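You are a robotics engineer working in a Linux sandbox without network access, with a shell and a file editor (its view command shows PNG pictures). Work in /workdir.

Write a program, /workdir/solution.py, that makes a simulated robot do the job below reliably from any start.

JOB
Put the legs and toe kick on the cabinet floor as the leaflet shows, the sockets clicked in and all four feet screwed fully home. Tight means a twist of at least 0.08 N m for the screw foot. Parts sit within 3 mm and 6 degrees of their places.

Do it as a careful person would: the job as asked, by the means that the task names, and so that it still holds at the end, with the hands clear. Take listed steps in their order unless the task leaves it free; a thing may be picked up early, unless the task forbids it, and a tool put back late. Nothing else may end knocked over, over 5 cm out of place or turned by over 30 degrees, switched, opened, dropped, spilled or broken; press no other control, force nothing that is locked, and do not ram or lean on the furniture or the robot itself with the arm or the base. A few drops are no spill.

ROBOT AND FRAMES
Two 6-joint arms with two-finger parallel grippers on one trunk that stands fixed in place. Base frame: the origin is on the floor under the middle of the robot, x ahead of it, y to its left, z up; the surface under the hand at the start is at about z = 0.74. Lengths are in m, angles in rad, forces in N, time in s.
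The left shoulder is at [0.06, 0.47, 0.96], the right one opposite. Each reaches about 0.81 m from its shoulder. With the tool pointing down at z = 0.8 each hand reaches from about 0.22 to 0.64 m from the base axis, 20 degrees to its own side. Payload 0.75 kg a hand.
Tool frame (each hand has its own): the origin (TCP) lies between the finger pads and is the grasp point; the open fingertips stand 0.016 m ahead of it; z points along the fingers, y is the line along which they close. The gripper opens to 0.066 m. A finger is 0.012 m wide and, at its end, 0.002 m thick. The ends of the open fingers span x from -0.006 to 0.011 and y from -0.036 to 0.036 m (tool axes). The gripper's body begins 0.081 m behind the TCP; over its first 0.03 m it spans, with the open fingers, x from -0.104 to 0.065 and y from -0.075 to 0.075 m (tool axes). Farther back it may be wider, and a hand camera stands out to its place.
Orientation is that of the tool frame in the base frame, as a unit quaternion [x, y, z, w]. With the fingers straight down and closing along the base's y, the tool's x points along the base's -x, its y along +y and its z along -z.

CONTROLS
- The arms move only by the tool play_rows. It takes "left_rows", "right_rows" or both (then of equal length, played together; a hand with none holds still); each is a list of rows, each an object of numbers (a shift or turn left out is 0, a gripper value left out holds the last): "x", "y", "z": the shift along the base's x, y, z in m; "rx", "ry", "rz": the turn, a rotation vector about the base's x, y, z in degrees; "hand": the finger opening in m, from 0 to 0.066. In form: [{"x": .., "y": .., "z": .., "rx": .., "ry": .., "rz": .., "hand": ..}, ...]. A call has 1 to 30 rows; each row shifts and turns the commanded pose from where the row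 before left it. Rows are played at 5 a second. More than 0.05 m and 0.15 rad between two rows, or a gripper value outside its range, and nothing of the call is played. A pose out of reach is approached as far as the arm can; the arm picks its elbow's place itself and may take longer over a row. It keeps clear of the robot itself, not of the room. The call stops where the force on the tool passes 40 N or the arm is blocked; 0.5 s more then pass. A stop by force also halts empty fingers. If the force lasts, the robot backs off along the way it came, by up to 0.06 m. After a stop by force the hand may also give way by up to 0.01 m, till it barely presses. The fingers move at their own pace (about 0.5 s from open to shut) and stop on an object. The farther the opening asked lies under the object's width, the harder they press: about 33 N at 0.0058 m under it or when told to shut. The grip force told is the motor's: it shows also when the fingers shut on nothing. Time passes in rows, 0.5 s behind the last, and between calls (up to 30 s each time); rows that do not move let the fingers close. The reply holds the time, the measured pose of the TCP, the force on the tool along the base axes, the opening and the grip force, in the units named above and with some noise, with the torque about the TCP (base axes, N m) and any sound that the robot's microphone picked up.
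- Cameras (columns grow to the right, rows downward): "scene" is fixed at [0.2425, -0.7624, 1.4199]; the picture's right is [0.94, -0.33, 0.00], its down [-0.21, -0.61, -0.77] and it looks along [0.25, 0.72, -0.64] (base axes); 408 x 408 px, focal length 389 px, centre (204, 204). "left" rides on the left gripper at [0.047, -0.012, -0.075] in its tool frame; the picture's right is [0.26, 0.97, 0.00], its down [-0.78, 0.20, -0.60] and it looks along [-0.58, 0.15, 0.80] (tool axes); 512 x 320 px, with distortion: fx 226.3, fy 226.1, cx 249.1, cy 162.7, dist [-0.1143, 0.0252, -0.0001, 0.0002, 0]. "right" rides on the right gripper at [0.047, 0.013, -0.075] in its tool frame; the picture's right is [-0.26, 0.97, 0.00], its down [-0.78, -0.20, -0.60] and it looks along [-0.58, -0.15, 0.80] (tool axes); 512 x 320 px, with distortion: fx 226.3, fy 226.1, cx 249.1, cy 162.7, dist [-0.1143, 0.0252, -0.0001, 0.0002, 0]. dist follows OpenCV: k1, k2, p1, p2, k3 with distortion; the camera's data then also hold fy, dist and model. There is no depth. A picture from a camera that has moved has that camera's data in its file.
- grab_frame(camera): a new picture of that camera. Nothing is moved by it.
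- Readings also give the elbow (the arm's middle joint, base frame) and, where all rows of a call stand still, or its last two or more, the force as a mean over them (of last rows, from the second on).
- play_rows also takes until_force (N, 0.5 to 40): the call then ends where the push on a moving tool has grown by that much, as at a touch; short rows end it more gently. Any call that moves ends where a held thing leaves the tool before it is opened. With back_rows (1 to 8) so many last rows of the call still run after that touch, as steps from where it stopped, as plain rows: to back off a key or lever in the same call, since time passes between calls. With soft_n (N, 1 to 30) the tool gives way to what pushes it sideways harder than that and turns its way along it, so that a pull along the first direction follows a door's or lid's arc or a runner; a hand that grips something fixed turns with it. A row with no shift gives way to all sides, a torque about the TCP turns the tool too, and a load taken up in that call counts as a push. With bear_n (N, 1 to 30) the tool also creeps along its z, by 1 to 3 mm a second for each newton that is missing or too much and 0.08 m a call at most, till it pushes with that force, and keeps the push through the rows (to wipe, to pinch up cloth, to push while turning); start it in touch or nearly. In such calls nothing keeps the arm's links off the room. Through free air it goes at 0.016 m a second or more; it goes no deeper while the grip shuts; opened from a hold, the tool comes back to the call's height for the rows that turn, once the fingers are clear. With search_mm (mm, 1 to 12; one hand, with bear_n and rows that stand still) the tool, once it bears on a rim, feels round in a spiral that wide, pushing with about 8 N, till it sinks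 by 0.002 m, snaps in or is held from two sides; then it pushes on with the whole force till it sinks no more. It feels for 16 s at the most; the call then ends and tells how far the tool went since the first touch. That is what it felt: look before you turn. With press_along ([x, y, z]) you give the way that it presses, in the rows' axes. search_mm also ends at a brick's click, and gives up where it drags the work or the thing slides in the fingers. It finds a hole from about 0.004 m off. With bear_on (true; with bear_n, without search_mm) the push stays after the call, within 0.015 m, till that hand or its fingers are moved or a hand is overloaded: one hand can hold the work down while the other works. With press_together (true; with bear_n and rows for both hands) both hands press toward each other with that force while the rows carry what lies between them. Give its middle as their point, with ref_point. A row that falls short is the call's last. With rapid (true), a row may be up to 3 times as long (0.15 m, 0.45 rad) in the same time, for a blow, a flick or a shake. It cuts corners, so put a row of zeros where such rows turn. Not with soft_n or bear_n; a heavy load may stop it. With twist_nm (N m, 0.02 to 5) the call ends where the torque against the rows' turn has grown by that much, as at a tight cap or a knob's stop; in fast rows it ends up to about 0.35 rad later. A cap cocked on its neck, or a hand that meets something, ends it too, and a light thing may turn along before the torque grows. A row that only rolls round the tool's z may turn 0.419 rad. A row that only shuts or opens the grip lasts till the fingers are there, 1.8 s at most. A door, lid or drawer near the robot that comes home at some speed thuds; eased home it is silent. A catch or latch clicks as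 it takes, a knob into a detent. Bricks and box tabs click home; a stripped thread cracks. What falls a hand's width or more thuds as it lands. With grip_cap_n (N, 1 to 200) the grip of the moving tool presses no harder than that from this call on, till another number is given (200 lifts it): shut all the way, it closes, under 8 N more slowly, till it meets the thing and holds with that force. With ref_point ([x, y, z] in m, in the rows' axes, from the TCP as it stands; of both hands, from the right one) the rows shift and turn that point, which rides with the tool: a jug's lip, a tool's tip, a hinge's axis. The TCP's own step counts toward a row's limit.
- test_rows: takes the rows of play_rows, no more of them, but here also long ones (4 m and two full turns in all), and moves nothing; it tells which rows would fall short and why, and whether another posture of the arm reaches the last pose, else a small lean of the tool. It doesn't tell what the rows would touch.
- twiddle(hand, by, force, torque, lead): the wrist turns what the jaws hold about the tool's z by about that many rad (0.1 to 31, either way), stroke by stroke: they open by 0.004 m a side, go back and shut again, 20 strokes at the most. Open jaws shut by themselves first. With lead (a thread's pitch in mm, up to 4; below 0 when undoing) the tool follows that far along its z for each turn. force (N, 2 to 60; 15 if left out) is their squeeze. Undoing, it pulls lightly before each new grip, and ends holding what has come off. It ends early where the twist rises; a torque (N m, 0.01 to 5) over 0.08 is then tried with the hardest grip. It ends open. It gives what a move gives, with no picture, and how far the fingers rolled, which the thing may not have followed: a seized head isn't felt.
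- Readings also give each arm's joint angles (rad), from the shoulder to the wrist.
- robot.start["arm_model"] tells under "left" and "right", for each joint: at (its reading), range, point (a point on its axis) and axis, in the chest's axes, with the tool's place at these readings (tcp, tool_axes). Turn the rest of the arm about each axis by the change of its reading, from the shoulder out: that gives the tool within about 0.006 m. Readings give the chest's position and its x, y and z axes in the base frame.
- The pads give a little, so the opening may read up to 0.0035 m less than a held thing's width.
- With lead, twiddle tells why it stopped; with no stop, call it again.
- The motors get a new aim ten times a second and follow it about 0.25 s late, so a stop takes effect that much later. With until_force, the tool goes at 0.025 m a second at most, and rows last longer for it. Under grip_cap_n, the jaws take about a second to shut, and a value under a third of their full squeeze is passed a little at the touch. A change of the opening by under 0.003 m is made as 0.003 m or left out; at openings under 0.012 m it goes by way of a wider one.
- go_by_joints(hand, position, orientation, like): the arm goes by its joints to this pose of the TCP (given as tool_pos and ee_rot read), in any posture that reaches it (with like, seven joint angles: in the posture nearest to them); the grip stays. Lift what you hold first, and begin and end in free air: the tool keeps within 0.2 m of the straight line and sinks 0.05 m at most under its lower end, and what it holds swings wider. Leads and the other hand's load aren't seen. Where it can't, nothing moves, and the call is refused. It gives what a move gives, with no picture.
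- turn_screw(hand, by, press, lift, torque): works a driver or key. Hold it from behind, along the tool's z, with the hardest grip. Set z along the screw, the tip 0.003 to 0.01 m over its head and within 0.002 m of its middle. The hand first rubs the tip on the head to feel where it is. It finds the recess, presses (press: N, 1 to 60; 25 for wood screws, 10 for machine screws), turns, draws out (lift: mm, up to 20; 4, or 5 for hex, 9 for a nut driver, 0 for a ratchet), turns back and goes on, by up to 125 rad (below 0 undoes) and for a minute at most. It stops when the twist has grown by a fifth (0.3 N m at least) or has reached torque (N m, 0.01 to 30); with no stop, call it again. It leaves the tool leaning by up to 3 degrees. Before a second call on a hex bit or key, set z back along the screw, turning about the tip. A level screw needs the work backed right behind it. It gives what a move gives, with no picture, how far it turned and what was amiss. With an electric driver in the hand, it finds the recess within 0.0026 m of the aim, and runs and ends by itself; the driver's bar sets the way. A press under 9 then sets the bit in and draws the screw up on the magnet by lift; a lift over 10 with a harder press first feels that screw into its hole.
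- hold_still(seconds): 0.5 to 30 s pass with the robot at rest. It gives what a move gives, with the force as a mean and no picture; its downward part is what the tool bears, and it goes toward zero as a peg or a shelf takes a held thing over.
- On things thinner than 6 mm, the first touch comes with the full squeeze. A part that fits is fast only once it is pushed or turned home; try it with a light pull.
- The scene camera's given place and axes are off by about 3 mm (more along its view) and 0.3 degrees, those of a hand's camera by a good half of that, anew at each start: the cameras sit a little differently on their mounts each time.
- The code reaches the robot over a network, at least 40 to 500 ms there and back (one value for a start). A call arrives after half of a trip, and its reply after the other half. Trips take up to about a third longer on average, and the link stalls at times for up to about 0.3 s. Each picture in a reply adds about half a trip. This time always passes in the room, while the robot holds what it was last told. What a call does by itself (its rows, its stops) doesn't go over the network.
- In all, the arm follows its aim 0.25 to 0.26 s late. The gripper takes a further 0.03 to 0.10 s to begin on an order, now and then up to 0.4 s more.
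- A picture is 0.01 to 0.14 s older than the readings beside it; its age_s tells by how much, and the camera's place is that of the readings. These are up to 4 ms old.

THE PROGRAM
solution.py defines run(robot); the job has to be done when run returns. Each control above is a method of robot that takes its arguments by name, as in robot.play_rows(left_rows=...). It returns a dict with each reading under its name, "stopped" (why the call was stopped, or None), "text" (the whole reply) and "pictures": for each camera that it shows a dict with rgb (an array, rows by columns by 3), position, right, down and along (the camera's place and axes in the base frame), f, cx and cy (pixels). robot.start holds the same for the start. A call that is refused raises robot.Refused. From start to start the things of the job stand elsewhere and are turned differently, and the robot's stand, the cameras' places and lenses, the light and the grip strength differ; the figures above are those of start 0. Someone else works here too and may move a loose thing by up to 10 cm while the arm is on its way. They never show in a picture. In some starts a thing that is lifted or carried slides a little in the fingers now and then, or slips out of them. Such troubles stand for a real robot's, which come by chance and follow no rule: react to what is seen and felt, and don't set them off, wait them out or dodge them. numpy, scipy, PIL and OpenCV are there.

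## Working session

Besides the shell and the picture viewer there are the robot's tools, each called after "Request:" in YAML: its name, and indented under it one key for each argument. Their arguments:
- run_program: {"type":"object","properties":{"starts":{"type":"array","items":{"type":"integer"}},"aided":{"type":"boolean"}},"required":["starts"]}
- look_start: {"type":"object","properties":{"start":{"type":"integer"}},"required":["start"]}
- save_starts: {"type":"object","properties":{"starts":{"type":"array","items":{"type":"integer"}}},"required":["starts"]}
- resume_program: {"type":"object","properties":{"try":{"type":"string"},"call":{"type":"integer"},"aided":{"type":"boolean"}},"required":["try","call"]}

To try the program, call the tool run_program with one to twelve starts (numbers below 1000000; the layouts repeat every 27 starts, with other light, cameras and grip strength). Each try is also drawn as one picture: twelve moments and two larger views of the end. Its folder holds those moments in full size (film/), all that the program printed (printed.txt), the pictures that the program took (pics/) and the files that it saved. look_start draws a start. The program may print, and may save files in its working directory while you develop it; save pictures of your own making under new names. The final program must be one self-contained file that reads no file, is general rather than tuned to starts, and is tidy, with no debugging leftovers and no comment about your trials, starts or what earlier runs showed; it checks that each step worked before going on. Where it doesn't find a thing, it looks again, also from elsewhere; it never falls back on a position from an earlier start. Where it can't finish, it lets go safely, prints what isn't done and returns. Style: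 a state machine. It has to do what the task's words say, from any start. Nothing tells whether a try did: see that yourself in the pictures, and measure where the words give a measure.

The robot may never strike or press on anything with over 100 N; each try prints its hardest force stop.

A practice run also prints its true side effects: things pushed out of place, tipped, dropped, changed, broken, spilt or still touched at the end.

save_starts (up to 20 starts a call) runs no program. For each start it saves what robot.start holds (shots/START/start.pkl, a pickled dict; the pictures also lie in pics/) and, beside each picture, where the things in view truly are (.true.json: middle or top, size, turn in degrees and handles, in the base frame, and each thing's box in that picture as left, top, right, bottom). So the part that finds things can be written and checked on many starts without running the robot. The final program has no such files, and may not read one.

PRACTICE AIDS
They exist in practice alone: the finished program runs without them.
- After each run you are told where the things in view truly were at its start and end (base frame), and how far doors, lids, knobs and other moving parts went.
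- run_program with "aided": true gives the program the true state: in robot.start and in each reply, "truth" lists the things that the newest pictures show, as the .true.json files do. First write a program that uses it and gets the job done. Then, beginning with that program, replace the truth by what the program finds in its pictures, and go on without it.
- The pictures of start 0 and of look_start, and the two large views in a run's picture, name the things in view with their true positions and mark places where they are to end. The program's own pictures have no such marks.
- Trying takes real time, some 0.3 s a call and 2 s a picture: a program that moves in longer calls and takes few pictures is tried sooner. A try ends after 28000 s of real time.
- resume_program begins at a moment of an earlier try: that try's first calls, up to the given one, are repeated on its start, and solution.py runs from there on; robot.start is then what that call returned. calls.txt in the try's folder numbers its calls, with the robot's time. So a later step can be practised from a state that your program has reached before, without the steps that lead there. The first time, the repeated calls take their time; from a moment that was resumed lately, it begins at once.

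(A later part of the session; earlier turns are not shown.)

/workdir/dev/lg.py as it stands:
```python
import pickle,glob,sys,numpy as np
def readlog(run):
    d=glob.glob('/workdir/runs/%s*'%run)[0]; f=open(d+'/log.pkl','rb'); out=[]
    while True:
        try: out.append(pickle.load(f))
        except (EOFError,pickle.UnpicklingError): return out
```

```bash
cd /workdir; cat src/70*
```

```text
# ---------------------------------------------------------------- skills

# Looks at the floor for the calibration: height, tilt, spin, lean.
FLOOR_LOOKS = ((1.05, 10, 0), (1.02, 15, 75), (1.0, 25, 150), (0.94, 0, 30), (0.92, 25, 0), (0.98, 10, -20, 20),
               (1.02, 15, -75), (1.0, 25, -150))
# Looks at an arm's own half of the table: spot, height, tilt, spin.
TABLE_LOOKS = (((0.42, 0.03), 1.05, 10, 0), ((0.62, 0.12), 1.03, 10, -45), ((0.64, 0.30), 1.02, 0, 0),
               ((0.62, 0.44), 1.02, 0, 50), ((0.40, 0.42), 1.04, -15, 0), ((0.38, 0.28), 1.02, 0, 60))
OTHER_LOOKS = (((0.66, 0.0), 1.02, 20, 20), ((0.70, 0.22), 1.0, 10, 70), ((0.56, 0.50), 1.02, 0, -70),
               ((0.32, 0.50), 1.02, -10, -60), ((0.30, 0.12), 1.02, 0, 90))
TABLE_SPOTS = lattice(np.arange(0.2, 0.8, 0.004), np.arange(-0.62, 0.62, 0.004), [TABLE])
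PARTS = (SOCKET, LEG, FOOT)
FLOOR_DOUBT = (0.005, 0.005, 0.0015, 0.005, 0.005, 0.03)
# Offsets to try in turn where a thing does not go in.
SEARCH = [0.0004 * max(n - 1, 0) * rot_z(2.4 * n)[0] for n in range(8)]
KICK_SLANT = 0.07
ROLL_RANGE = 2.8
SCREWING_HEIGHT = FOOT.height + 0.002
TIGHT = 0.1


def standing_on(floor, spots):
    """The spots, raised to the floor's top where they lie within it."""
    inside = (abs(floor.inverse @ spots) < FLOOR_HALF)[:, :2].all(1)
    return np.c_[spots[:, :2], TABLE + FLOOR_THICKNESS * inside]


def level(pose):
    return upright(*pose.p[:2], yaw=pose.yaw)


class Worker:
    """The two arms, the scene as they know it, and what they can do in it."""

    def __init__(self, robot):
        self.robot, self.scene = robot, Scene()
        self.arms = [Arm(robot, "left"), Arm(robot, "right")]
        self.origin = None   # poses of the tool and of the carried thing when that was taken

    # ------------------------------------------------------------ getting about

    def other(self, arm):
        return self.arms[arm is self.arms[0]]

    def travel(self, arm, goal, opening=OPEN):
        """Take a hand and its load to a pose, clear of all known things."""
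        body = hand_shape(OPEN).skin
        if arm.carried:
            body = np.vstack([hand_shape(arm.carried.shape.grip_width).skin, arm.carried.skin])
        things = self.scene.things() if self.scene.floor else []
        for _ in range(3):
            path = route(arm, goal, body, things, 0.016 if arm.carried else 0.03)
            if not arm.follow(path, rest=1, hand=None if arm.carried else opening):
                return
            arm.engage()
        raise Trouble(f"the {arm.name} arm is held up")

    def park(self, arm):
        rest = arm.stance(np.array([0.3, 0.42 * arm.side, 1.02]))
        if length(arm.pose.p - rest.p) > 0.06:
            self.travel(arm, rest)

    def use(self, arm):
        self.park(self.other(arm))

    def approach(self, arm, tool):
        """The last way to a grasp, along the fingers."""
        arm.move(backed(tool, 0.012), step=0.012)
        arm.move(tool, step=0.006, rest=1)
        if arm.settle(tool, within=0.0015) > 0.004:
            raise Trouble(f"the {arm.name} hand did not get to its grasp")

    def grip(self, arm, shape):
        arm.set_fingers(0.0)
        if abs(arm.opening - shape.grip_width) > 0.004:
            raise Trouble(f"the {arm.name} hand missed the {shape.name}")

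    def let_go(self, arm, opening=OPEN, distance=HOVER):
        arm.carried = None
        arm.set_fingers(opening)
        path = next(filter(None, (arm.line(arm.pose, backed(arm.pose, distance * share)) for share in (1, 0.6, 0.3))), [])
        arm.follow(path, rest=1)

    # ------------------------------------------------------------ looking

    def look(self, arm):
        return View(arm, self.robot.grab_frame(camera=arm.name)["pictures"][arm.name])

    def look_round(self, looks):
        views = []
        for arm in sorted(self.arms, key=lambda arm: abs(arm.pose.p[1])):
            self.use(arm)
            for (x, y), *angles in looks:
                self.travel(arm, arm.viewpoint((x, y * arm.side), *angles))
                views.append(self.look(arm))
        return views

    def calibrate(self):
        """Look at the floor in many postures and work out the errors of both arms."""
        sightings, floor = [], None
        for arm in self.arms:
            self.use(arm)
            for number, angles in enumerate(FLOOR_LOOKS):
                target = [0.41, 0, 0] if floor is None else floor.p
                self.travel(arm, arm.viewpoint(target + 0.03 * arm.side * np.array([0, 1, 0]), *angles))
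                view = self.look(arm)
                guess = floor if sightings and sightings[-1][0].arm is arm else spot_floor([view])
                fit = fit_floor(view, guess)
                if fit.share > 0.7 and fit.count > 60:
                    sightings.append((view, fit))
                    floor = calibrate(self.arms, sightings, guess if floor is None else floor)
            if sum(view.arm is arm for view, _ in sightings) < len(FLOOR_LOOKS) - 2:
                raise Trouble("the cabinet floor was not seen well")
        self.scene.floor = Thing(FLOOR, floor)
        behind = (floor @ FLOOR.skin)[:, 0].max()
        self.scene.rack = Thing(Shape("rack", [Box([0, -0.16, 0], [0.09, 0.16, 0.03])]), upright(behind + 0.002, floor.p[1]))
        for view, _ in sightings:
            view.update()
        return [view for view, _ in sightings]

    def take_stock(self, views=()):
        """Find the floor, the toe kick and all loose parts; what is missing is sought from elsewhere."""
        views = list(views)
        for looks in (TABLE_LOOKS, OTHER_LOOKS):
            views += self.look_round(looks)
            if self.read_scene(views):
                return

    def read_scene(self, views):
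        """Bring the scene up to date from these pictures; tells whether everything was found."""
        scene = self.scene
        for guess in (lambda: scene.floor.pose, lambda: spot_floor(views)):
            scene.floor.pose = guess()
            images = [view.hiding(view.colour[..., 0], scene.built()) for view in views]
            fit = Fit(FLOOR, scene.floor.pose, views, images, LEVEL_TWISTS, (0.01, 0.01, 0.05), (8, 5, 3, 2))
            if fit.share > 0.55:
                scene.floor.pose = fit.pose
                break
        else:
            return False
        complete, scene.kick, scene.loose = True, None, []
        if not scene.kick_hung:
            pose = spot_kick(views, scene.built())
            scene.kick, complete = pose and Thing(KICK, pose), pose is not None
        others, spots = scene.built() + scene.movable(), standing_on(scene.floor.pose, TABLE_SPOTS)
        for part in PARTS:
            seats = [scene.mounted(part, hole).pose.p + rise * UP for hole in scene.open_holes(part) for rise in (0, 0.008)]
            wanted = len(scene.open_holes(part))
            found = spot_parts(part, views, others, np.vstack([spots] + seats), wanted)
            scene.loose += found
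            complete &= len(found) == wanted
        return complete

    def see_floor(self, view):
        """The floor's pose as this view has it, which is what counts for the hand that took it."""
        scene = self.scene
        fit = fit_floor(view, scene.floor.pose, scene.built() + scene.movable(), FLOOR_DOUBT)
        if fit.share < 0.6 or fit.count < 25:
            raise Trouble("the cabinet floor is not where it was")
        scene.floor.pose = level(fit.pose)
        return fit.pose

    def see_carried(self, view):
        carried = view.arm.carried
        pose = fit_carried(view, carried)
        if pose is None:
            raise Trouble(f"the {carried.shape.name} sits badly in the hand")
        carried.pose = pose
        view.cover(Thing(carried.shape, view.tool @ pose))

    def check_surroundings(self, view, place):
        """Make sure that no unknown part stands near a place."""
        spots = standing_on(self.scene.floor.pose, place + lattice(*[np.arange(-0.06, 0.061, 0.004)] * 2, [0]))
        for part in PARTS:
            if spot_parts(part, [view], self.scene.built() + self.scene.movable(), spots, 1):
                raise Trouble(f"a {part.name} has been moved")

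    # ------------------------------------------------------------ small parts

    def pick(self, arm, thing, tool):
        scene, grasp = self.scene, thing.pose.inverse @ tool
        self.use(arm)
        for _ in range(3):
            self.travel(arm, backed(thing.pose @ grasp))
            view, others = self.look(arm), scene.built() + scene.movable(but=thing)
            spots = thing.pose.p + lattice(*[np.arange(-0.024, 0.025, 0.002)] * 2, [0])
            found = spot_parts(thing.shape, [view], others, spots, 1)
            if not found:
                raise Trouble(f"the {thing.shape.name} is not where it was")
            moved, thing.pose = length(found[0].pose.p - thing.pose.p), found[0].pose
            if moved < 0.008:
                break
            if effort(arm, thing.pose @ grasp, OPEN, scene.things(but=thing), 0.02) == np.inf:
                raise Trouble(f"the {thing.shape.name} needs another grasp")
        self.approach(arm, thing.pose @ grasp)
        self.grip(arm, thing.shape)
        scene.loose.remove(thing)
        held = arm.pose.inverse @ thing.pose
        arm.carried = Thing(thing.shape, held.shifted([0, -(held @ grasp.p)[1], 0]))
        self.origin = thing.pose @ grasp, thing.pose
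        arm.move(arm.pose.shifted(0.02 * UP), step=0.01)

    def presenting(self, arm, place):
        """The tool pose that stands the carried part at a place, turned no more than needed."""
        part = arm.pose @ arm.carried.pose
        return Pose(place.p, matrix_of(np.cross(part.R[:, 2], place.R[:, 2])) @ part.R) @ arm.carried.pose.inverse

    def set_down(self, arm, tool, place, checked=True):
        self.travel(arm, tool.shifted(0.02 * UP))
        view = self.look(arm)
        if checked:
            self.see_carried(view)
            self.check_surroundings(view, place.p)
        else:
            arm.carried.pose = fit_carried(view, arm.carried) or arm.carried.pose
        tool, part = self.presenting(arm, place), arm.carried.shape
        arm.move(tool.shifted(0.008 * UP), step=0.008, rest=1)
        arm.lower(tool.shifted(-0.003 * UP), arm.carried.pose.p)
        self.let_go(arm)
        self.scene.loose.append(Thing(part, place))

    def move_part(self, thing, arm, pick, rest):
        place = Pose((rest @ pick.inverse @ thing.pose).p)
        self.pick(arm, thing, pick)
        self.set_down(arm, rest, place)

    def seating(self, arm, part, hole, grasp):
        """The tool pose that holds a part in its seat, turned so that the camera looks across the floor."""
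        scene = self.scene
        cost, tool = best_turn(arm, scene.mounted(part, hole).pose, grasp, scene.things(but_hole=hole),
                               SEAT_DEPTH[part] + 0.02, scene.floor.pose.R @ unit(HOLES[hole]))
        if cost == np.inf:
            raise Trouble(f"the seat of a {part.name} is out of reach")
        return tool

    def insert(self, arm, hole):
        """Put the carried part into its seat over a hole; a socket is pressed until it clicks."""
        scene, part = self.scene, arm.carried.shape
        seat, depth = scene.seat(part, hole), SEAT_DEPTH[part]
        self.travel(arm, self.seating(arm, part, hole, arm.carried.pose.inverse).shifted((depth + 0.018) * UP))
        for offset in SEARCH:
            view = self.look(arm)
            self.see_carried(view)
            tool, tip = self.presenting(arm, self.see_floor(view) @ seat).shifted(offset), arm.carried.pose.p
            arm.move(tool.shifted((depth + 0.010) * UP), step=0.008, rest=1)
            arm.settle(tool.shifted((depth + 0.007) * UP), tip, tries=2)
            if self.push_home(arm, tool, arm.lower(tool, tip)):
                break
            arm.press(0)
            arm.move(tool.shifted((depth + 0.016) * UP), step=0.008, rest=1)
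        else:
            raise Trouble(f"the {part.name} does not go in")
        arm.press(0)
        scene.placed.add((part, hole))
        self.let_go(arm)
        self.check_seated(arm, part, hole)

    def push_home(self, arm, tool, left):
        """Press the carried part down what is left of its way; tells whether it got there."""
        part = arm.carried.shape
        if part is SOCKET:
            arm.heard = ""
            for force in (10, 18, 25, 31):
                if arm.press(force) or "snap" in arm.heard:
                    break
            return "snap" in arm.heard
        if left > SEAT_DEPTH[part] - 0.004:
            return False
        arm.press(5)
        return arm.pose.p[2] - tool.p[2] < 0.004

    def check_seated(self, arm, part, hole):
        """Look whether a part is in its seat; returns that seat as this hand sees it."""
        scene, view = self.scene, self.look(arm)
        seat = self.see_floor(view) @ scene.seat(part, hole)
        fit = fit_part(part, seat, [view], scene.built(but_hole=hole), (0.002, 0.002, 0.004))
        if fit.share < 0.35 or length(fit.pose.p - seat.p) > 0.005:
            if part is not SOCKET and not scene.turned[hole]:
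                scene.placed.remove((part, hole))
            raise Trouble(f"the {part.name} is not in its seat")
        return seat

    def screw(self, arm, hole):
        """Turn a foot home, stroke by stroke. It is pressed down so that its leg does not turn along."""
        scene = self.scene
        self.use(arm)
        above = backed(self.seating(arm, FOOT, hole, part_grasp(FOOT)))
        self.travel(arm, above)
        self.check_seated(arm, FOOT, hole)
        for _ in range(8):
            arm.roll(-ROLL_RANGE)
            seat = scene.mounted(FOOT, hole).pose
            fit = fit_part(FOOT, seat, [self.look(arm)])
            if fit.share < 0.5:
                raise Trouble("a foot is not in its seat")
            shift, lean = (fit.pose.p - seat.p) * [1, 1, 0], matrix_of(np.cross(UP, arm.pose.R[:, 2]))
            scene.floor.pose = scene.floor.pose.shifted(shift)
            self.approach(arm, Pose(seat.p + shift + SCREWING_HEIGHT * UP, lean @ arm.pose.R))
            self.grip(arm, FOOT)
            tight = self.stroke(arm, hole)
            self.let_go(arm)
            arm.engage()
            if tight:
                self.travel(arm, above)
                self.check_seated(arm, FOOT, hole)
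                scene.tight.add(hole)
                return
        raise Trouble("a foot does not get tight")

    def stroke(self, arm, hole):
        """Turn the gripped foot as far as the wrist goes; tells whether it has become tight."""
        turned, begin = self.scene.turned, arm.q[5]
        stopped = arm.turn_pressing(17 if turned[hole] < THREAD_TURN else 21, [ROLL_RANGE - 0.5], TIGHT)
        turned[hole] += arm.q[5] - begin
        tight = "torque" in (stopped or "") and turned[hole] > THREAD_TURN - 0.5
        if tight:
            arm.turn_pressing(21, np.linspace(arm.q[5], min(arm.q[5] + 0.6, ROLL_RANGE), 12), 1.25 * TIGHT)
        arm.press(0)
        return tight

    # ------------------------------------------------------------ the floor

    def lead_floor(self, arm, hole, grasp, way):
        """Slide and turn the floor by a socket that is clicked in."""
        scene = self.scene
        self.use(arm)
        self.travel(arm, backed(scene.floor.pose @ grasp))
        expected = scene.floor.pose
        seen = self.see_floor(self.look(arm))
        if length(seen.p - expected.p) > 0.01:
            raise Trouble("the cabinet floor has been moved")
        self.approach(arm, seen @ grasp)
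        self.grip(arm, SOCKET)
        lift = (arm.pose.p[2] + 0.001 - (way[0] @ grasp).p[2]) * UP
        arm.follow([arm.chain.solve((pose @ grasp).shifted(lift)) for pose in way], rest=2)
        scene.floor.pose = level(arm.pose @ grasp.inverse)
        arm.press(0)
        self.let_go(arm)
        view, pivot = self.look(arm), Pose(HOLES[hole])
        guesses = [scene.floor.pose @ pivot @ Pose([0, 0, 0], rot_z(turn)) @ pivot.inverse for turn in np.arange(-4, 5) * 0.07]
        scene.floor.pose = level(max((fit_floor(view, guess) for guess in guesses), key=lambda fit: fit.count).pose)
        self.see_floor(view)

    # ------------------------------------------------------------ the toe kick

    def pick_kick(self, arm, grasp, held):
        scene, kick = self.scene, self.scene.kick
        self.use(arm)
        views = []
        for pose in (arm.viewpoint(kick.pose @ (grasp.p * [0.6, 0, 0]), 0.98, 10, -20), backed(kick.pose @ grasp)):
            self.travel(arm, pose, KICK_OPENING if views else OPEN)
            views.append(self.look(arm))
            fit = fit_kick(kick.pose, views, scene.built() + scene.loose)
            if fit.share < 0.5:
                raise Trouble("the toe kick is not where it was")
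            kick.pose = fit.pose
        self.approach(arm, kick.pose @ grasp)
        self.grip(arm, KICK)
        scene.kick, arm.carried = None, Thing(KICK, held.inverse)
        self.origin = kick.pose @ grasp, kick.pose
        arm.move(arm.pose.shifted(0.03 * UP), step=0.01)

    def move_kick(self, arm, grasp, held, place):
        self.pick_kick(arm, grasp, held)
        self.stand_kick(arm, place)

    def stand_kick(self, arm, place):
        tool = place @ arm.carried.pose.inverse
        self.travel(arm, tool.shifted(0.06 * UP))
        arm.move(tool.shifted(0.012 * UP), step=0.008, rest=1)
        arm.lower(tool.shifted(-0.004 * UP), arm.carried.pose.p)
        self.let_go(arm, KICK_OPENING)
        self.scene.kick = Thing(KICK, place)

    def watch_kick(self, arm, posts):
        """Look at the carried toe kick with both cameras; returns its pose, true to the floor."""
        scene, watcher, views = self.scene, self.other(arm), []
        kick = Thing(KICK, arm.pose @ arm.carried.pose)
        for post in sorted(posts, key=lambda post: length(post.p - watcher.pose.p)):
            if length(watcher.pose.p - post.p) > 0.02:
                self.travel(watcher, post)
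            view = self.look(watcher)
            view.cover(Thing(hand_shape(KICK.grip_width), arm.pose))
            floor = fit_floor(view, scene.floor.pose, scene.built() + scene.loose + [kick], FLOOR_DOUBT)
            if floor.share < 0.6:
                raise Trouble("the cabinet floor is not where it was")
            view.pose = scene.floor.pose @ floor.pose.inverse @ view.pose
            views.append(view)
        fit = fit_held_kick(views, arm.pose, kick.pose, scene.built())
        if fit.share < 0.5:
            raise Trouble("the toe kick sits badly in the hand")
        arm.carried.pose = arm.pose.inverse @ fit.pose
        return fit.pose

    def hang_kick(self, arm):
        """Lower the carried toe kick over the front legs, aslant, so that its rings go on one by one."""
        scene = self.scene
        seat, posts = scene.floor.pose @ KICK_SEAT, watching_posts(scene, self.other(arm))
        tops = seat @ RING_MOUTHS + KICK_RISE * UP

        def tool(ring, first):
            """The tool pose that puts a ring's mouth on its leg, the first ring being the lower."""
            R = seat.R @ rot_y(KICK_SLANT * np.sign(RING_MOUTHS[first, 0]))
            return Pose(tops[ring] - R @ RING_MOUTHS[ring], R) @ arm.carried.pose.inverse

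        first = reach_to(arm, tops).argmin()
        self.travel(arm, tool(first, first).shifted(0.02 * UP))
        tries = {0: iter(SEARCH), 1: iter(SEARCH)}
        while not (on := (self.watch_kick(arm, posts) @ RING_MOUTHS - tops)[:, 2] < -0.003).all():
            first = on.argmax() if on.any() else first
            ring = 1 - first if on.any() else first
            offset = next(tries[ring], None)
            if offset is None:
                raise Trouble("the toe kick does not go over the legs")
            goal, tip = tool(ring, first).shifted(offset), arm.carried.pose @ RING_MOUTHS[ring]
            if (arm.pose @ tip - tops[ring])[2] < 0.004:
                arm.move(arm.pose.shifted(0.006 * UP), step=0.004, rest=1)
            arm.move(goal.shifted(0.009 * UP), step=0.008, rest=1)
            arm.settle(goal.shifted(0.007 * UP), tip, tries=2)
            arm.lower(goal.shifted(-0.008 * UP), tip)
        goal = seat @ arm.carried.pose.inverse
        arm.move(goal.shifted((KICK_RISE - 0.02) * UP), step=0.004, rest=1)
        arm.lower(goal.shifted(-0.002 * UP), arm.carried.pose.p, 0.007)
        arm.press(5)
        arm.press(0)
        scene.kick_hung = True
        self.let_go(arm, KICK_OPENING)
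        self.park(self.other(arm))
```

```bash
cd /workdir; cat src/80*; cat mk.py dev/harness.py dev/replay.py dev/s.sh dev/ed.py
```

```text
# ---------------------------------------------------------------- the state machine

class State(Enum):
    CALIBRATE = auto()
    SOCKETS = auto()
    LEGS = auto()
    KICK = auto()
    FEET = auto()
    CHECK = auto()
    RECOVER = auto()
    GIVE_UP = auto()
    DONE = auto()


class Job(Worker):
    """Each state's method does one piece of work and returns the next state."""

    MOST_TROUBLES, MOST_STEPS = 14, 120

    def __init__(self, robot):
        super().__init__(robot)
        self.state, self.troubles, self.steps = State.CALIBRATE, 0, 0

    def run(self):
        while self.state is not State.DONE:
            self.step()

    def step(self):
        handler = getattr(self, "on_" + self.state.name.lower())
        self.steps += 1
        try:
            self.state = handler()
        except (Trouble, self.robot.Refused) as trouble:
            print(f"{self.state.name}: {trouble}")
            self.troubles += 1
            self.state = State.DONE if self.state is State.GIVE_UP else State.RECOVER
        if self.state is not State.DONE and (self.troubles > self.MOST_TROUBLES or self.steps > self.MOST_STEPS):
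            self.state = State.GIVE_UP

    def next_stage(self):
        """The first of the leaflet's steps that is not finished."""
        scene = self.scene
        for unfinished, state in ((scene.open_holes(SOCKET), State.SOCKETS), (scene.open_holes(LEG), State.LEGS),
                                  (not scene.kick_hung, State.KICK), (len(scene.tight) < 4, State.FEET)):
            if unfinished:
                return state
        return State.CHECK

    def on_calibrate(self):
        for arm in self.arms:
            arm.engage()
        self.take_stock(self.calibrate())
        return self.next_stage()

    def on_sockets(self):
        self.work_on(SOCKET)
        return self.next_stage()

    def on_legs(self):
        self.work_on(LEG)
        return self.next_stage()

    def on_kick(self):
        if self.scene.kick is None:
            raise Trouble("the toe kick is not found")
        if not self.bring_floor_near():
            plan = plan_hanging(self.scene, hanging_grasps(self.scene, self.arms), self.scene.kick.pose)
            if plan is None:
                self.stage_kick()
            else:
                _, arm, grasp = plan
                self.pick_kick(arm, grasp, grasp)
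                self.hang_kick(arm)
        return self.next_stage()

    def on_feet(self):
        loose = [hole for hole in range(4) if (FOOT, hole) in self.scene.placed and hole not in self.scene.tight]
        if loose:
            self.screw(self.arm_for(loose[0]), loose[0])
        else:
            self.work_on(FOOT)
        return self.next_stage()

    def on_check(self):
        for arm in self.arms:
            self.park(arm)
        return State.DONE

    def on_recover(self):
        for arm in self.arms:
            self.free_hand(arm)
        if self.scene.floor is None:
            return State.CALIBRATE
        self.take_stock()
        return self.next_stage()

    def on_give_up(self):
        return State.DONE

    # ------------------------------------------------------------ choosing what to do

    def free_hand(self, arm):
        """Get a hand away from the work, empty; what it carries goes back to where it was taken."""
        if not arm.carried:
            if arm.pose.p[2] < TABLE + 0.2:
                self.let_go(arm)
            return arm.engage()
        arm.move(arm.pose.shifted(0.02 * UP), step=0.008, rest=1)
        arm.engage()
        if arm.carried.shape is KICK:
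            return self.stand_kick(arm, self.origin[1])
        return self.set_down(arm, *self.origin, checked=False)

    def arm_for(self, hole):
        return min(self.arms, key=lambda arm: reach_to(arm, self.scene.floor.pose @ HOLES[hole]))

    def work_on(self, part):
        """Put in one part of a kind, or do what has to come first."""
        scene = self.scene
        spots = {hole: scene.floor.pose @ HOLES[hole] for hole in scene.open_holes(part)}
        holes = [hole for hole, spot in spots.items() if reach_to(self.arm_for(hole), spot) < EASY_REACH + 0.01]
        if (part is not SOCKET or not holes) and self.bring_floor_near():
            return
        loose = [thing for thing in scene.loose if thing.shape is part]
        if not loose:
            raise Trouble(f"a {part.name} is not found")
        pairs = sorted(product(loose, holes or spots), key=lambda pair: length(pair[0].pose.p - spots[pair[1]]))
        for thing, hole in pairs:
            arm = self.arm_for(hole)
            cost, tool = best_turn(arm, thing.pose, part_grasp(part), scene.things(but=thing))
            if cost < 2:
                self.pick(arm, thing, tool)
                return self.insert(arm, hole)
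        for thing, hole in pairs:
            plan = plan_move(scene, self.arms, thing, self.arm_for(hole), spots[hole])
            if plan:
                return self.move_part(thing, *plan)
        for thing in loose:
            blockers, room = in_the_way(scene, self.arms, thing)
            if blockers:
                return self.move_aside(blockers, room)
        raise Trouble(f"no {part.name} can be reached")

    def bring_floor_near(self):
        """Do one thing toward having all holes in easy reach; False if they already are."""
        scene = self.scene
        if worst_reach(self.arms, scene.floor.pose) < EASY_REACH + 0.01:
            return False
        way, blockers = plan_floor(scene, self.arms)
        if blockers:
            self.move_aside(blockers, [Thing(FLOOR, pose) for pose in way[::-2]])
            return True
        handle = way and plan_handle(scene, self.arms, way)
        if not handle:
            raise Trouble("the cabinet floor cannot be brought into reach")
        self.lead_floor(*handle, way)
        return True

    def move_aside(self, blockers, keep_out):
        for thing in blockers:
            plan = thing.shape is not KICK and plan_move(self.scene, self.arms, thing, keep_out=keep_out)
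            if plan:
                return self.move_part(thing, *plan)
        if self.scene.kick not in blockers:
            raise Trouble("a part that is in the way cannot be moved")
        return self.stage_kick(keep_out)

    def stage_kick(self, keep_out=()):
        """Stand the toe kick where a hand can take it by its middle, or make room for that."""
        plan = plan_kick_move(self.scene, self.arms, hanging_grasps(self.scene, self.arms), keep_out)
        if plan is None:
            raise Trouble("the toe kick cannot be brought into reach")
        arm, grasp, held, place, blockers = plan
        if blockers:
            return self.move_aside(blockers, [Thing(KICK, place)])
        return self.move_kick(arm, grasp, held, place)


def run(robot):
    Job(robot).run()
"""mk.py [clean] [resume=RUN:CALL] [stop=expr] [v] [extra=file]"""
import sys,glob
o=dict(a.split('=',1) if '=' in a else (a,'1') for a in sys.argv[1:])
s='\n\n'.join(open(f).read().strip('\n')+'\n' for f in sorted(glob.glob('/workdir/src/*.py')))
if 'clean' not in o:
    r=o.get('resume'); r=r and (r.split(':')[0],int(r.split(':')[1]))
    s+='\nRESUME=%r\nVERBOSE=%r\nSTOP=lambda job:%s\n'%(r,'v' in o,o.get('stop','False'))
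    s+='TRACED="pick set_down insert push_home check_seated screw stroke lead_floor pick_kick stand_kick hang_kick watch_kick take_stock read_scene approach".split()\n'
    s+='QUIET="fit_floor fit_carried fit_part fit_held_kick spot_kick settle lower".split()\n'
    if 'extra' in o: s+=open(o['extra']).read()
    s+=open('/workdir/dev/harness.py').read()
open('/workdir/solution.py','w').write(s)


# ================================================================ development harness
import pickle as _pk, time as _time, os as _os, traceback as _tb
np.set_printoptions(precision=1, suppress=True, linewidth=200)
_SH = {"cabinet floor": FLOOR, "socket": SOCKET, "leg": LEG, "foot": FOOT, "toe kick": KICK}
_TN = {"socket": "leg socket", "leg": "cabinet leg", "foot": "screw foot", "toe kick": "toe kick", "cabinet floor": "cabinet floor"}
_LOG = open("log.txt", "w")
_print = print
_depth = [0]


def L(*a):
    _print("  " * _depth[0] + " ".join(str(x) for x in a), file=_LOG, flush=True)


def print(*a):
    _print(*a); L("PRINT", *a)


class Proxy:
    def __init__(s, robot, n=0):
        s.r, s.start, s.Refused, s.n, s.truth, s.clock = robot, robot.start, robot.Refused, n, robot.start.get("truth"), 0
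        s.f = open("log.pkl", "wb"); _pk.dump(("start", n, {}, dict(robot.start)), s.f)

    def __getattr__(s, name):
        def call(**k):
            try:
                rep = getattr(s.r, name)(**k)
            except s.Refused as e:
                L("REFUSED", name, e); raise
            s.n += 1; s.clock = rep.get("clock", s.clock)
            if rep.get("truth"): s.truth = rep["truth"]
            _pk.dump((name, s.n, k, dict(rep)), s.f); s.f.flush()
            extra = [l for l in rep["text"].split("\n") if "heard" in l or "short" in l or "reach" in l]
            if name != "grab_frame":
                a = "left" if "left_rows" in k or k.get("hand") == "left" else "right"
                rows = k.get(a + "_rows", [])
                if VERBOSE or rep["stopped"] or extra:
                    L("#%d t%.0f" % (s.n, s.clock), a[0], len(rows), {x: y for x, y in k.items() if "rows" not in x and name == "play_rows"} or "", "p", np.array(rep[a + "_tool_pos"]) * 1e3,
                      "F", np.array(rep.get(a + "_mean force", rep[a + "_contact_force"])), "M", np.array(rep[a + "_moment"]) * 100,
                      "o%.1f" % (rep[a + "_opening"] * 1e3), rep["stopped"] or "", *extra)
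            else:
                s.pic = s.n
            return rep
        return call


def _P(p): return None if p is None else (p.p, p.R)
def _T(t): return None if t is None else (t.shape.name, _P(t.pose))
def _t(d): return None if d is None else Thing(_SH[d[0]], Pose(*d[1]))


def export(job):
    sc = job.scene
    return dict(state=job.state.name, origin=job.origin and [_P(p) for p in job.origin], floor=_T(sc.floor), kick=_T(sc.kick), rack=sc.rack and _P(sc.rack.pose), loose=[_T(t) for t in sc.loose],
                placed=[(p.name, h) for p, h in sc.placed], tight=set(sc.tight), hung=sc.kick_hung, turned=list(sc.turned),
                arms=[dict(errors=a.chain.errors, mat=a.mat, carried=_T(a.carried), q=a.q, opening=a.opening, mount=_P(a.mount), aim=a.aim, lead=a.lead) for a in job.arms])


def restore(job, d):
    sc = job.scene; job.origin = d.get("origin") and tuple(Pose(*p) for p in d["origin"])
    job.state = State[d["state"]]; sc.floor, sc.kick, sc.loose = _t(d["floor"]), _t(d["kick"]), [_t(t) for t in d["loose"]]
    sc.rack = d["rack"] and Thing(Shape("rack", [Box([0, -0.16, 0], [0.09, 0.16, 0.03])]), Pose(*d["rack"]))
    sc.placed = {(_SH[n], h) for n, h in d["placed"]}; sc.tight = set(d.get("tight", ())); sc.kick_hung = d["hung"]; sc.turned = d.get("turned", [0.0] * 4)
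    for a, e in zip(job.arms, d["arms"]):
        a.chain = Chain(a.side, e["errors"]); a.mat, a.carried, a.q, a.opening, a.mount, a.aim, a.lead = e["mat"], _t(e["carried"]), e["q"], e["opening"], Pose(*e["mount"]), e["aim"], e["lead"]


def _fmt(x):
    if isinstance(x, Arm): return x.name[0].upper()
    if isinstance(x, Thing): return "%s@%s" % (x.shape.name, _fmt(x.pose))
    if isinstance(x, Pose): return "<%s y%.1f l%.1f>" % (x.p * 1e3, np.degrees(x.yaw), np.degrees(min(x.lean, np.pi - x.lean)))
    if isinstance(x, Shape): return x.name
    if isinstance(x, Fit): return "%s share %.2f n %d" % (_fmt(x.pose), x.share, x.count)
    if isinstance(x, View): return "view"
    if isinstance(x, np.ndarray): return str(x * 1e3)
    if isinstance(x, (list, tuple)): return "[%d]" % len(x) if len(x) > 4 else "[" + ",".join(map(_fmt, x)) + "]"
    if isinstance(x, float): return '%.1f' % (x * 1e3)
    return str(x)


def _traced(owner, name, quiet=False):
    get, put = (owner.__getitem__, owner.__setitem__) if isinstance(owner, dict) else (lambda n: getattr(owner, n), lambda n, v: setattr(owner, n, v))
    try: f = get(name)
    except (KeyError, AttributeError): return

    def g(*a, **k):
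        if not quiet: L(">", name, *[_fmt(x) for x in a if not isinstance(x, Worker)], "#%d" % _PX.n)
        _depth[0] += 1
        try:
            r = f(*a, **k)
        finally:
            _depth[0] -= 1
        if r is not None or quiet: L("  =" if not quiet else "=" + name + "#%d" % _PX.n, _fmt(r))
        return r
    put(name, g)


for _n in TRACED: _traced(Job, _n)
for _n in QUIET: _traced(globals(), _n, True); _traced(Arm, _n, True)


def run(robot):
    global _PX
    d = None
    if RESUME:
        n, d = [c for c in _pk.load(open("/workdir/runs/%s/ck.pkl" % RESUME[0], "rb")) if c[0] == RESUME[1]][-1]
        if "pictures" not in robot.start or len(robot.start["pictures"]) < 3:
            robot.start["pictures"] = load_start(RESUME[0])["pictures"]
    _PX = Proxy(robot, RESUME[1] if RESUME else 0)
    job, cks, t0 = Job(_PX), [], _time.process_time()
    if d: restore(job, d)
    while job.state is not State.DONE:
        cks.append((_PX.n, export(job))); _pk.dump(cks, open("ck.pkl", "wb"))
        L("STEP", job.state.name, "call", _PX.n, "t%.0f cpu%.0f" % (_PX.clock, _time.process_time() - t0))
        if STOP(job): break
        try:
            job.step()
        except Exception:
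            L(_tb.format_exc()); raise
    L("END call", _PX.n, "t%.0f cpu%.0f" % (_PX.clock, _time.process_time() - t0))
    _print("troubles", job.troubles, "calls", _PX.n)


def load_start(name):
    return _pk.load(open("/workdir/runs/%s/log.pkl" % name, "rb"))[3]
"""helpers: job,view = at(RUN, call) rebuilds the scene of the last checkpoint before a call and the view taken at that call"""
import sys,glob,pickle,os,numpy as np,cv2
sys.path[:0]=['/workdir/dev','/workdir']
from lg import readlog
from tools import *
np.set_printoptions(precision=1,suppress=True,linewidth=190)
exec(compile(''.join(open(f).read()+'\n' for f in sorted(glob.glob('/workdir/src/*.py'))),'src','exec'))
_h=open('/workdir/dev/harness.py').read()
exec(_h[_h.index('_SH = '):_h.index('_LOG =')]); exec(_h[_h.index('def _P('):_h.index('def _traced')])
_logs={}
def logof(run):
    if run not in _logs: _logs[run]=readlog(run)
    return _logs[run]
def startof(run):
    s=dict(logof(run)[0][3])
    if len(s.get('pictures',{}))<3: s['pictures']=load(int(glob.glob('/workdir/runs/%s*'%run)[0].split('start')[-1]))['pictures']
    return s
def at(run,call):
    d=glob.glob('/workdir/runs/%s*'%run)[0]; n0,ck=[c for c in pickle.load(open(d+'/ck.pkl','rb')) if c[0]<call][-1]
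    class R: start=startof(run)
    job=Job(R); restore(job,ck); view=None
    for name,n,k,r in logof(run)[1:]:
        if n<=n0 or n>call: continue
        if name=='grab_frame':
            if k['camera']!='scene':
                view=View(job.arms[k['camera']=='right'],r['pictures'][k['camera']]); view.truth=r.get('truth'); view.n=n
        else:
            job.arms['right_rows' in k or k.get('hand')=='right'].note(r)
    return job,view
def draw(v,items,g=.6,k=2,im=None):
    im=(255*np.clip(v.colour/2.6,0,1)**g).astype(np.uint8) if im is None else im; im=up(im,k)
    for sh,po in items:
        P,N=sh.outline(po.inverse@v.pose.p)
        for u in v.pixels(po@P):
            if abs(u).max()<2000: cv2.circle(im,tuple(np.round(((u+.5)*k-.5)*4).astype(int).tolist()),4,(255,0,0),-1,cv2.LINE_AA,2)
    return im
def grid(ims,n,k=1):
    ims=list(ims)
    while len(ims)%n: ims.append(ims[0]*0)
    im=np.vstack([np.hstack(ims[i:i+n]) for i in range(0,len(ims),n)]); save(cv2.resize(im,None,fx=k,fy=k,interpolation=cv2.INTER_AREA) if k!=1 else im,'a.png')
fmt=_fmt
#!/bin/bash
# short log
grep "STEP\|PRINT\|^> \|stopped\|END\|REFUSED\|Error" /workdir/runs/$1*/log.txt | cut -c1-${2:-150}
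def sub(f,a,b,n=1):
    f='/workdir/src/'+[g for g in __import__('os').listdir('/workdir/src') if g.startswith(str(f))][0] if not str(f).startswith('/') else f
    s=open(f).read(); assert s.count(a)>=1,(f,a)
    assert n!=1 or s.count(a)==1,('ambiguous',f,a)
    open(f,'w').write(s.replace(a,b))
```

```bash
cd /workdir; for s in 0 2 3; do echo ==== $s; dev/s.sh 033_start$s 170 | grep -v "^STEP FEET\|^> screw" | head -70; done
```

```text
==== 0
STEP CALIBRATE call 0 t0 cpu0
> take_stock [16] #46
STEP SOCKETS call 76 t267 cpu9
> pick L socket@<[512.9 266.4 739.1] y0.0 l0.0> <[512.9 266.4 774.1] y165.0 l0.0> #76
> insert L 0 #86
STEP SOCKETS call 100 t317 cpu10
> pick L socket@<[405.7 326.5 739.1] y0.0 l0.0> <[405.7 326.5 774.1] y165.0 l0.0> #100
> set_down L <[300. -30. 793.] y120.0 l0.0> <[300. -30. 758.] y0.0 l0.0> #106
STEP SOCKETS call 114 t348 cpu10
> pick R socket@<[300. -30. 758.] y0.0 l0.0> <[300. -30. 793.] y-120.0 l0.0> #114
> insert R 1 #122
PRINT SOCKETS: the seat of a socket is out of reach
STEP RECOVER call 122 t371 cpu10
> set_down R <[300.6 -30.4 792. ] y-120.0 l0.0> <[300.6 -30.4 757. ] y0.0 l0.0> #125
> take_stock #133
STEP SOCKETS call 161 t484 cpu12
> pick R socket@<[300.5 -31.7 757.4] y0.0 l0.0> <[300.5 -31.7 792.4] y-120.0 l0.0> #161
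> insert R 1 #169
    #179 t526 r 4  p [335.9 -57.  789.9] F [2.1 3.  1.5] M [-26.  16.   0.] o39.5 stopped in row 3 (right hand): the force on the tool passed its limit at 40 N (the readi
STEP SOCKETS call 195 t551 cpu13
> pick L socket@<[304.5 386.  739.5] y0.0 l0.0> <[304.5 386.  774.5] y165.0 l0.0> #195
PRINT SOCKETS: the socket is not where it was
STEP RECOVER call 198 t563 cpu13
> take_stock #202
STEP SOCKETS call 230 t665 cpu15
> pick L socket@<[629.1 287.6 738.7] y0.0 l0.0> <[629.1 287.6 773.7] y165.0 l15.0> #230
> set_down L <[315.  15. 793.] y120.0 l15.0> <[315.  15. 758.] y0.0 l0.0> #239
STEP SOCKETS call 248 t711 cpu16
> pick R socket@<[315.  15. 758.] y0.0 l0.0> <[315.  15. 793.] y-120.0 l0.0> #248
> insert R 3 #258
STEP SOCKETS call 274 t766 cpu16
> lead_floor R 1 <[110. -50.  43.] y-30.0 l0.0> [7] #274
STEP SOCKETS call 285 t790 cpu17
> pick L socket@<[316.6 471.7 739.9] y0.0 l0.0> <[316.6 471.7 774.9] y180.0 l0.0> #285
> insert L 2 #292
STEP LEGS call 307 t839 cpu17
> pick R leg@<[ 450.3 -430.9  739.5] y0.0 l0.0> <[ 450.3 -430.9  809.5] y-165.0 l0.0> #307
> insert R 3 #315
STEP LEGS call 340 t907 cpu18
> pick L leg@<[473.9 448.5 739.6] y0.0 l0.0> <[473.9 448.5 809.6] y180.0 l0.0> #340
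> insert L 2 #348
STEP LEGS call 365 t962 cpu18
> pick L leg@<[632.8 425.1 738.6] y0.0 l0.0> <[632.8 425.1 808.6] y180.0 l0.0> #365
> insert L 0 #372
STEP LEGS call 388 t1010 cpu19
> pick R leg@<[ 720.3 -284.3  737.8] y0.0 l0.0> <[ 720.3 -284.3  807.8] y-165.0 l35.0> #388
> set_down R <[285. -15. 828.] y-135.0 l35.0> <[285. -15. 758.] y0.0 l0.0> #397
STEP LEGS call 405 t1053 cpu19
> pick R leg@<[285. -15. 758.] y0.0 l0.0> <[285. -15. 828.] y-120.0 l0.0> #405
> insert R 1 #414
STEP KICK call 431 t1100 cpu19
PRINT KICK: the toe kick cannot be brought into reach
STEP RECOVER call 431 t1100 cpu24
> take_stock #435
STEP KICK call 463 t1206 cpu26
PRINT KICK: the toe kick cannot be brought into reach
STEP RECOVER call 463 t1206 cpu31
END call 463 t1206 cpu31
==== 2
STEP CALIBRATE call 0 t0 cpu0
> take_stock [16] #46
STEP SOCKETS call 76 t256 cpu9
> pick L socket@<[364.2 183.1 739.1] y0.0 l0.0> <[364.2 183.1 774.1] y135.0 l0.0> #76
PRINT SOCKETS: the socket is not where it was
STEP RECOVER call 79 t268 cpu9
> take_stock #83
STEP SOCKETS call 111 t364 cpu11
> pick L socket@<[481.9 209.2 739.3] y0.0 l0.0> <[481.9 209.2 774.3] y150.0 l0.0> #111
> insert L 0 #119
STEP SOCKETS call 134 t412 cpu12
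> pick L socket@<[382.5 235.4 739. ] y0.0 l0.0> <[382.5 235.4 774. ] y120.0 l0.0> #134
> set_down L <[270.   0. 775.] y120.0 l0.0> <[270.   0. 740.] y0.0 l0.0> #140
STEP SOCKETS call 148 t441 cpu12
> pick R socket@<[270.   0. 740.] y0.0 l0.0> <[270.   0. 775.] y-105.0 l0.0> #148
PRINT SOCKETS: the socket is not where it was
STEP RECOVER call 152 t456 cpu12
> take_stock #156
STEP SOCKETS call 215 t667 cpu18
> pick L socket@<[407.  306.  739.7] y0.0 l0.0> <[407.  306.  774.7] y150.0 l0.0> #215
> set_down L <[270.   0. 775.] y120.0 l0.0> <[270.   0. 740.] y0.0 l0.0> #223
STEP SOCKETS call 230 t708 cpu18
> pick R socket@<[270.   0. 740.] y0.0 l0.0> <[270.   0. 775.] y-105.0 l0.0> #230
PRINT SOCKETS: the socket is not where it was
STEP RECOVER call 234 t722 cpu18
> take_stock #238
STEP SOCKETS call 297 t934 cpu23
> pick L socket@<[553.8 336.3 739.4] y0.0 l0.0> <[553.8 336.3 774.4] y165.0 l0.0> #297
> set_down L <[270.   0. 775.] y120.0 l0.0> <[270.   0. 740.] y0.0 l0.0> #306
STEP SOCKETS call 313 t979 cpu24
> pick R socket@<[270.   0. 740.] y0.0 l0.0> <[270.   0. 775.] y-105.0 l0.0> #313
PRINT SOCKETS: the socket is not where it was
STEP RECOVER call 317 t993 cpu24
END call 317 t993 cpu24
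==== 3
STEP CALIBRATE call 0 t0 cpu0
> take_stock [16] #47
STEP SOCKETS call 77 t261 cpu9
> pick L socket@<[516.  240.7 739.2] y0.0 l0.0> <[516.  240.7 774.2] y150.0 l0.0> #77
> insert L 2 #84
STEP SOCKETS call 100 t310 cpu9
> pick L socket@<[325.3 277.4 738.4] y0.0 l0.0> <[325.3 277.4 773.4] y150.0 l0.0> #100
> insert L 0 #108
STEP SOCKETS call 122 t353 cpu10
> pick L socket@<[380.5 381.5 738.6] y0.0 l0.0> <[380.5 381.5 773.6] y165.0 l0.0> #122
PRINT SOCKETS: the left hand missed the socket
STEP RECOVER call 127 t364 cpu10
> take_stock #131
STEP SOCKETS call 159 t462 cpu12
> pick L socket@<[381.2 383.2 739.5] y0.0 l0.0> <[381.2 383.2 774.5] y165.0 l0.0> #159
> set_down L <[315. -15. 793.] y120.0 l0.0> <[315. -15. 758.] y0.0 l0.0> #167
STEP SOCKETS call 176 t504 cpu13
> pick R socket@<[315. -15. 758.] y0.0 l0.0> <[315. -15. 793.] y-120.0 l0.0> #176
> insert R 1 #184
STEP SOCKETS call 198 t548 cpu13
> lead_floor L 0 <[-110.  -50.   43.] y-150.0 l0.0> [6] #198
STEP SOCKETS call 211 t578 cpu14
> pick L socket@<[466.4 448.  738.5] y0.0 l0.0> <[466.4 448.  773.5] y180.0 l0.0> #211
PRINT SOCKETS: the left hand missed the socket
STEP RECOVER call 217 t592 cpu14
> take_stock #221
STEP SOCKETS call 250 t696 cpu16
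> pick L socket@<[468.  448.5 738.6] y0.0 l0.0> <[468.  448.5 773.6] y180.0 l0.0> #250
> set_down L <[285. -15. 793.] y120.0 l0.0> <[285. -15. 758.] y0.0 l0.0> #258
STEP SOCKETS call 267 t735 cpu16
> pick R socket@<[285. -15. 758.] y0.0 l0.0> <[285. -15. 793.] y-120.0 l0.0> #267
> insert R 3 #275
    #287 t781 r 4  p [457.  -98.3 788.3] F [-15.3 -15.6  -0.8] M [ 35. -31.   1.] o39.6 stopped in row 3 (right hand): the force on the tool passed its limit at 40 N (the
    #300 t800 r 4  p [454.4 -98.7 777.3] F [-5.3 -4.7 -0.5] M [  8. -27.  -3.] o39.6 stopped in row 4 (right hand): the force on the tool passed its limit at 40 N (the re
STEP LEGS call 304 t805 cpu17
> pick R leg@<[ 472.1 -263.4  738.1] y0.0 l0.0> <[ 472.1 -263.4  808.1] y-150.0 l0.0> #304
> insert R 3 #311
STEP LEGS call 328 t853 cpu18
> pick R leg@<[ 338.8 -300.4  738.2] y0.0 l0.0> <[ 338.8 -300.4  808.2] y-150.0 l0.0> #328
> insert R 1 #335
STEP LEGS call 352 t899 cpu18
> pick L leg@<[508.3 341.7 739.2] y0.0 l0.0> <[508.3 341.7 809.2] y165.0 l0.0> #352
> insert L 2 #359
STEP LEGS call 377 t951 cpu18
> pick L leg@<[618.4 397.3 739. ] y0.0 l0.0> <[618.4 397.3 809. ] y180.0 l0.0> #377
> insert L 0 #384
STEP KICK call 401 t998 cpu19
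> pick_kick L <[-60.   0.  70.] y-6.7 l40.7> <[-60.   0.  70.] y-0.0 l40.0> #401
> stand_kick L <[580. 360. 740.] y-90.0 l0.0> #410
  #412 t1037 l 9  p [586.7 421.  851.9] F [-7.6 -1.2 -0.9] M [ 15. -29.  23.] o0.0 stopped in row 5 (left hand): the held thing left the tool; the commanded pose is now t
PRINT KICK: the toe kick slipped out of the left hand
STEP RECOVER call 412 t1037 cpu26
> take_stock #416
STEP KICK call 446 t1143 cpu28
> pick_kick L <[ 0.  0. 70.] y180.0 l0.0> <[ 0.  0. 70.] y180.0 l0.0> #446
> hang_kick L #455
> pick R foot@<[ 334.4 -204.3  740.3] y0.0 l0.0> <[ 334.4 -204.3  773.3] y-90.0 l0.0> #525
> insert R 1 #532
    #598 t1476 r 20 {'bear_n': 21, 'twist_nm': 0.1} p [ 330.2 -114.9  863. ] F [-5.7 -7.4 -1.1] M [ 50. -17. -10.] o46.3 stopped in row 9 (right hand): the torque grew by
    #600 t1484 r 15 {'bear_n': 21, 'twist_nm': 0.125} p [ 329.2 -115.3  862.9] F [-5.9 -7.9 -2.1] M [ 47. -18.  -1.] o46.3 stopped in row 15 (right hand): the torque grew
> pick R foot@<[ 463.8 -197.2  740. ] y0.0 l0.0> <[ 463.8 -197.2  773. ] y-135.0 l0.0> #606
> insert R 3 #612
    #682 t1645 r 20 {'bear_n': 21, 'twist_nm': 0.1} p [459.  -97.1 860.9] F [-1.6 -1.   0.9] M [  9. -10.   4.] o46.1 stopped in row 5 (right hand): the torque grew by th
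> pick R foot@<[ 474.5 -346.1  738.3] y0.0 l0.0> <[ 474.5 -346.1  771.3] y-165.0 l0.0> #690
> set_down R <[330.   0. 791.] y-165.0 l0.0> <[330.   0. 758.] y0.0 l0.0> #697
> pick L foot@<[330.   0. 758.] y0.0 l0.0> <[330.   0. 791.] y180.0 l0.0> #705
> insert L 0 #714
    #770 t1839 l 20 {'bear_n': 17, 'twist_nm': 0.1} p [304.2 104.7 862.2] F [-0.9  0.7  0. ] M [-23. -20. -10.] o46.3 stopped in row 20 (left hand): the torque grew by th
    #772 t1846 l 15 {'bear_n': 21, 'twist_nm': 0.125} p [304.  104.8 862.4] F [-2.6  3.7 -0.8] M [-42. -14.   1.] o46.3 stopped in row 15 (left hand): the torque grew by 
> pick R foot@<[ 551.1 -344.3  739.7] y0.0 l0.0> <[ 551.1 -344.3  772.7] y-165.0 l0.0> #779
```

```bash
cd /workdir; cat plansim.py tools.py dev/pics.py; ls runs | tail -12; ls runs/033_start0
```

```text
import glob,sys,time
from tools import *
np.set_printoptions(precision=3,suppress=True,linewidth=190)
exec(compile(''.join(open(f).read() for f in sorted(glob.glob('/workdir/src/*.py'))),'src','exec'))
class Sim(Job):
    def __init__(s,n):
        class R: start=load(n); Refused=KeyError
        super().__init__(R); s.log=[]; sc=s.scene
        T=truth(n)
        if n%27==20: T=T+[dict(name='cabinet leg',centre=[.45,.5,0],yaw=0)]
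        for t in T:
            p=upright(*t['centre'][:2],yaw=np.radians(t['yaw']))
            if t['name']=='cabinet floor': sc.floor=Thing(FLOOR,p)
            elif t['name']=='toe kick': sc.kick=Thing(KICK,p@Pose([0,-.026,0]))
            else: sc.loose.append(Thing({'cabinet leg':LEG,'leg socket':SOCKET,'screw foot':FOOT}[t['name']],Pose(p.p)))
        f=sc.floor.pose; sc.rack=Thing(Shape("rack", [Box([0, -0.16, 0], [0.09, 0.16, 0.03])]), upright((f@FLOOR.skin)[:,0].max() + 0.002, f.p[1]))
        s.state=State.SOCKETS
        for a in s.arms: a.follow=(lambda a:lambda path,**k:setattr(a,'q',path[-1]))(a)
    def go(s,a,p): a.q=a.chain.solve(p)
    def pick(s,a,t,tool):
        s.use(a); s.travel(a,backed(tool)); s.scene.loose.remove(t); a.carried=Thing(t.shape,tool.inverse@t.pose); s.go(a,tool.shifted(.02*UP)); s.log.append(a.name[0].upper()+t.shape.name[0]+('%d'%round(np.degrees(np.pi-tool.lean)) if tool.lean<3 else ''))
    def set_down(s,a,tool,place):
        s.travel(a,tool.shifted(.02*UP)); s.scene.loose.append(Thing(a.carried.shape,place)); a.carried=None; s.go(a,backed(tool)); s.log[-1]+='>(%d,%d)'%tuple(np.round(place.p[:2]*100))
    def insert(s,arm,hole):
        scene, part = s.scene, arm.carried.shape
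        seat, depth = scene.seat(part, hole), SEAT_DEPTH[part]
        cost, tool = best_turn(arm, scene.floor.pose @ seat, arm.carried.pose.inverse, scene.things(but_hole=hole),depth + 0.02, scene.floor.pose.R @ unit(HOLES[hole]))
        assert cost<np.inf,s.log
        s.travel(arm, tool.shifted((depth + 0.018) * UP)); scene.placed.add((part,hole)); arm.carried=None; s.go(arm,backed(tool)); s.log[-1]+='.%d'%hole
    def screw(s,a,h): s.scene.tight.add(h)
    def lead_floor(s,a,h,g,way):
        s.use(a); s.travel(a,backed(s.scene.floor.pose@g)); s.scene.floor.pose=way[-1]; s.go(a,backed(way[-1]@g)); s.log.append('%sFLOOR(%d,%d,%d)'%(a.name[0].upper(),*np.round(way[-1].p[:2]*100),np.degrees(way[-1].yaw)))
    def pick_kick(s,a,g,held):
        s.use(a); t=s.scene.kick.pose@g; s.travel(a,backed(t)); s.scene.kick=None; a.carried=Thing(KICK,held.inverse); s.go(a,t.shifted(.03*UP))
        s.log.append('%sKICK[s%d t%d l%d %s]'%(a.name[0].upper(),g.p[0]*1e3,np.degrees(np.arcsin(held.R[0,2])),np.degrees(np.arcsin(g.R[1,2])),'camup' if t.R[2,0]>.05 else ''))
    def stand_kick(s,a,place):
        t=place@a.carried.pose.inverse; s.travel(a,t.shifted(.06*UP)); a.carried=None; s.scene.kick=Thing(KICK,place); s.go(a,backed(t)); s.log[-1]+='>(%d,%d,%d)'%(*np.round(place.p[:2]*100),np.degrees(place.yaw))
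    def hang_kick(s,a):
        t=s.scene.floor.pose@KICK_SEAT@a.carried.pose.inverse; s.travel(a,t.shifted(.065*UP)); a.carried=None; s.scene.kick_hung=True; s.go(a,backed(t)); s.log[-1]+='HUNG'
    def on_recover(s): s.log.append('FAIL'); return State.DONE
if __name__=='__main__':
    for n in map(int,sys.argv[1:]):
        t0=time.time(); j=Sim(n); j.MOST_STEPS=45; j.run(); print(n,'%.0fs'%(time.time()-t0),' '.join(j.log),flush=True)
import pickle, json, numpy as np, cv2
from PIL import Image
def load(s): return pickle.load(open(f'/workdir/shots/{s}/start.pkl','rb'))
def truth(s):
    seen={}
    for c in ['scene','left','right']:
        for t in json.load(open(f'/workdir/shots/{s}/pics/000_{c}.true.json'))['things']:
            seen[(t['name'],tuple(t['centre']))]=t
    return list(seen.values())
def up(img,k,box=None,interp=cv2.INTER_CUBIC):
    if box: img=img[box[1]:box[3],box[0]:box[2]]
    return cv2.resize(img,None,fx=k,fy=k,interpolation=interp)
def save(img,name): Image.fromarray(img).save('/workdir/v/'+name)
"""pics.py RUN n1,n2,... [zoom]: pictures of those calls, with truth lines"""
import sys; sys.path[:0]=['/workdir/dev','/workdir']
from lg import *
from tools import *
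L={n:(name,k,r) for name,n,k,r in readlog(sys.argv[1])}; ims=[]
for n in map(int,sys.argv[2].split(',')):
    while L[n][0]!='grab_frame': n-=1
    name,k,r=L[n]; im=r['pictures'][k['camera']]['rgb']; im=(255*(im/255.)**.7).astype(np.uint8); cv2.putText(im,'%d %s'%(n,k['camera']),(4,14),0,.5,(255,255,0),1); ims.append(im)
    if len(sys.argv)>3:
        for t in r.get('truth',[]):
            if any(w in t['name'] for w in sys.argv[3].split(',')): print(n,t['name'],t['centre'],t['yaw'],t.get('tilt'),t['size'])
c=min(3,len(ims)) if len(ims)!=4 else 2
while len(ims)%c: ims.append(ims[0]*0)
im=np.vstack([np.hstack(ims[i:i+c]) for i in range(0,len(ims),c)])
save(up(im,1.5) if c<3 else im,'a.png')
027_start2
028_start1
029_start1
030_start1
031_start1
032_start1
033_start0
033_start2
033_start3
033_start5
033_start6
033_start7
calls.txt
ck.pkl
film
film.png
log.pkl
log.txt
pics
printed.txt
solution.py
```

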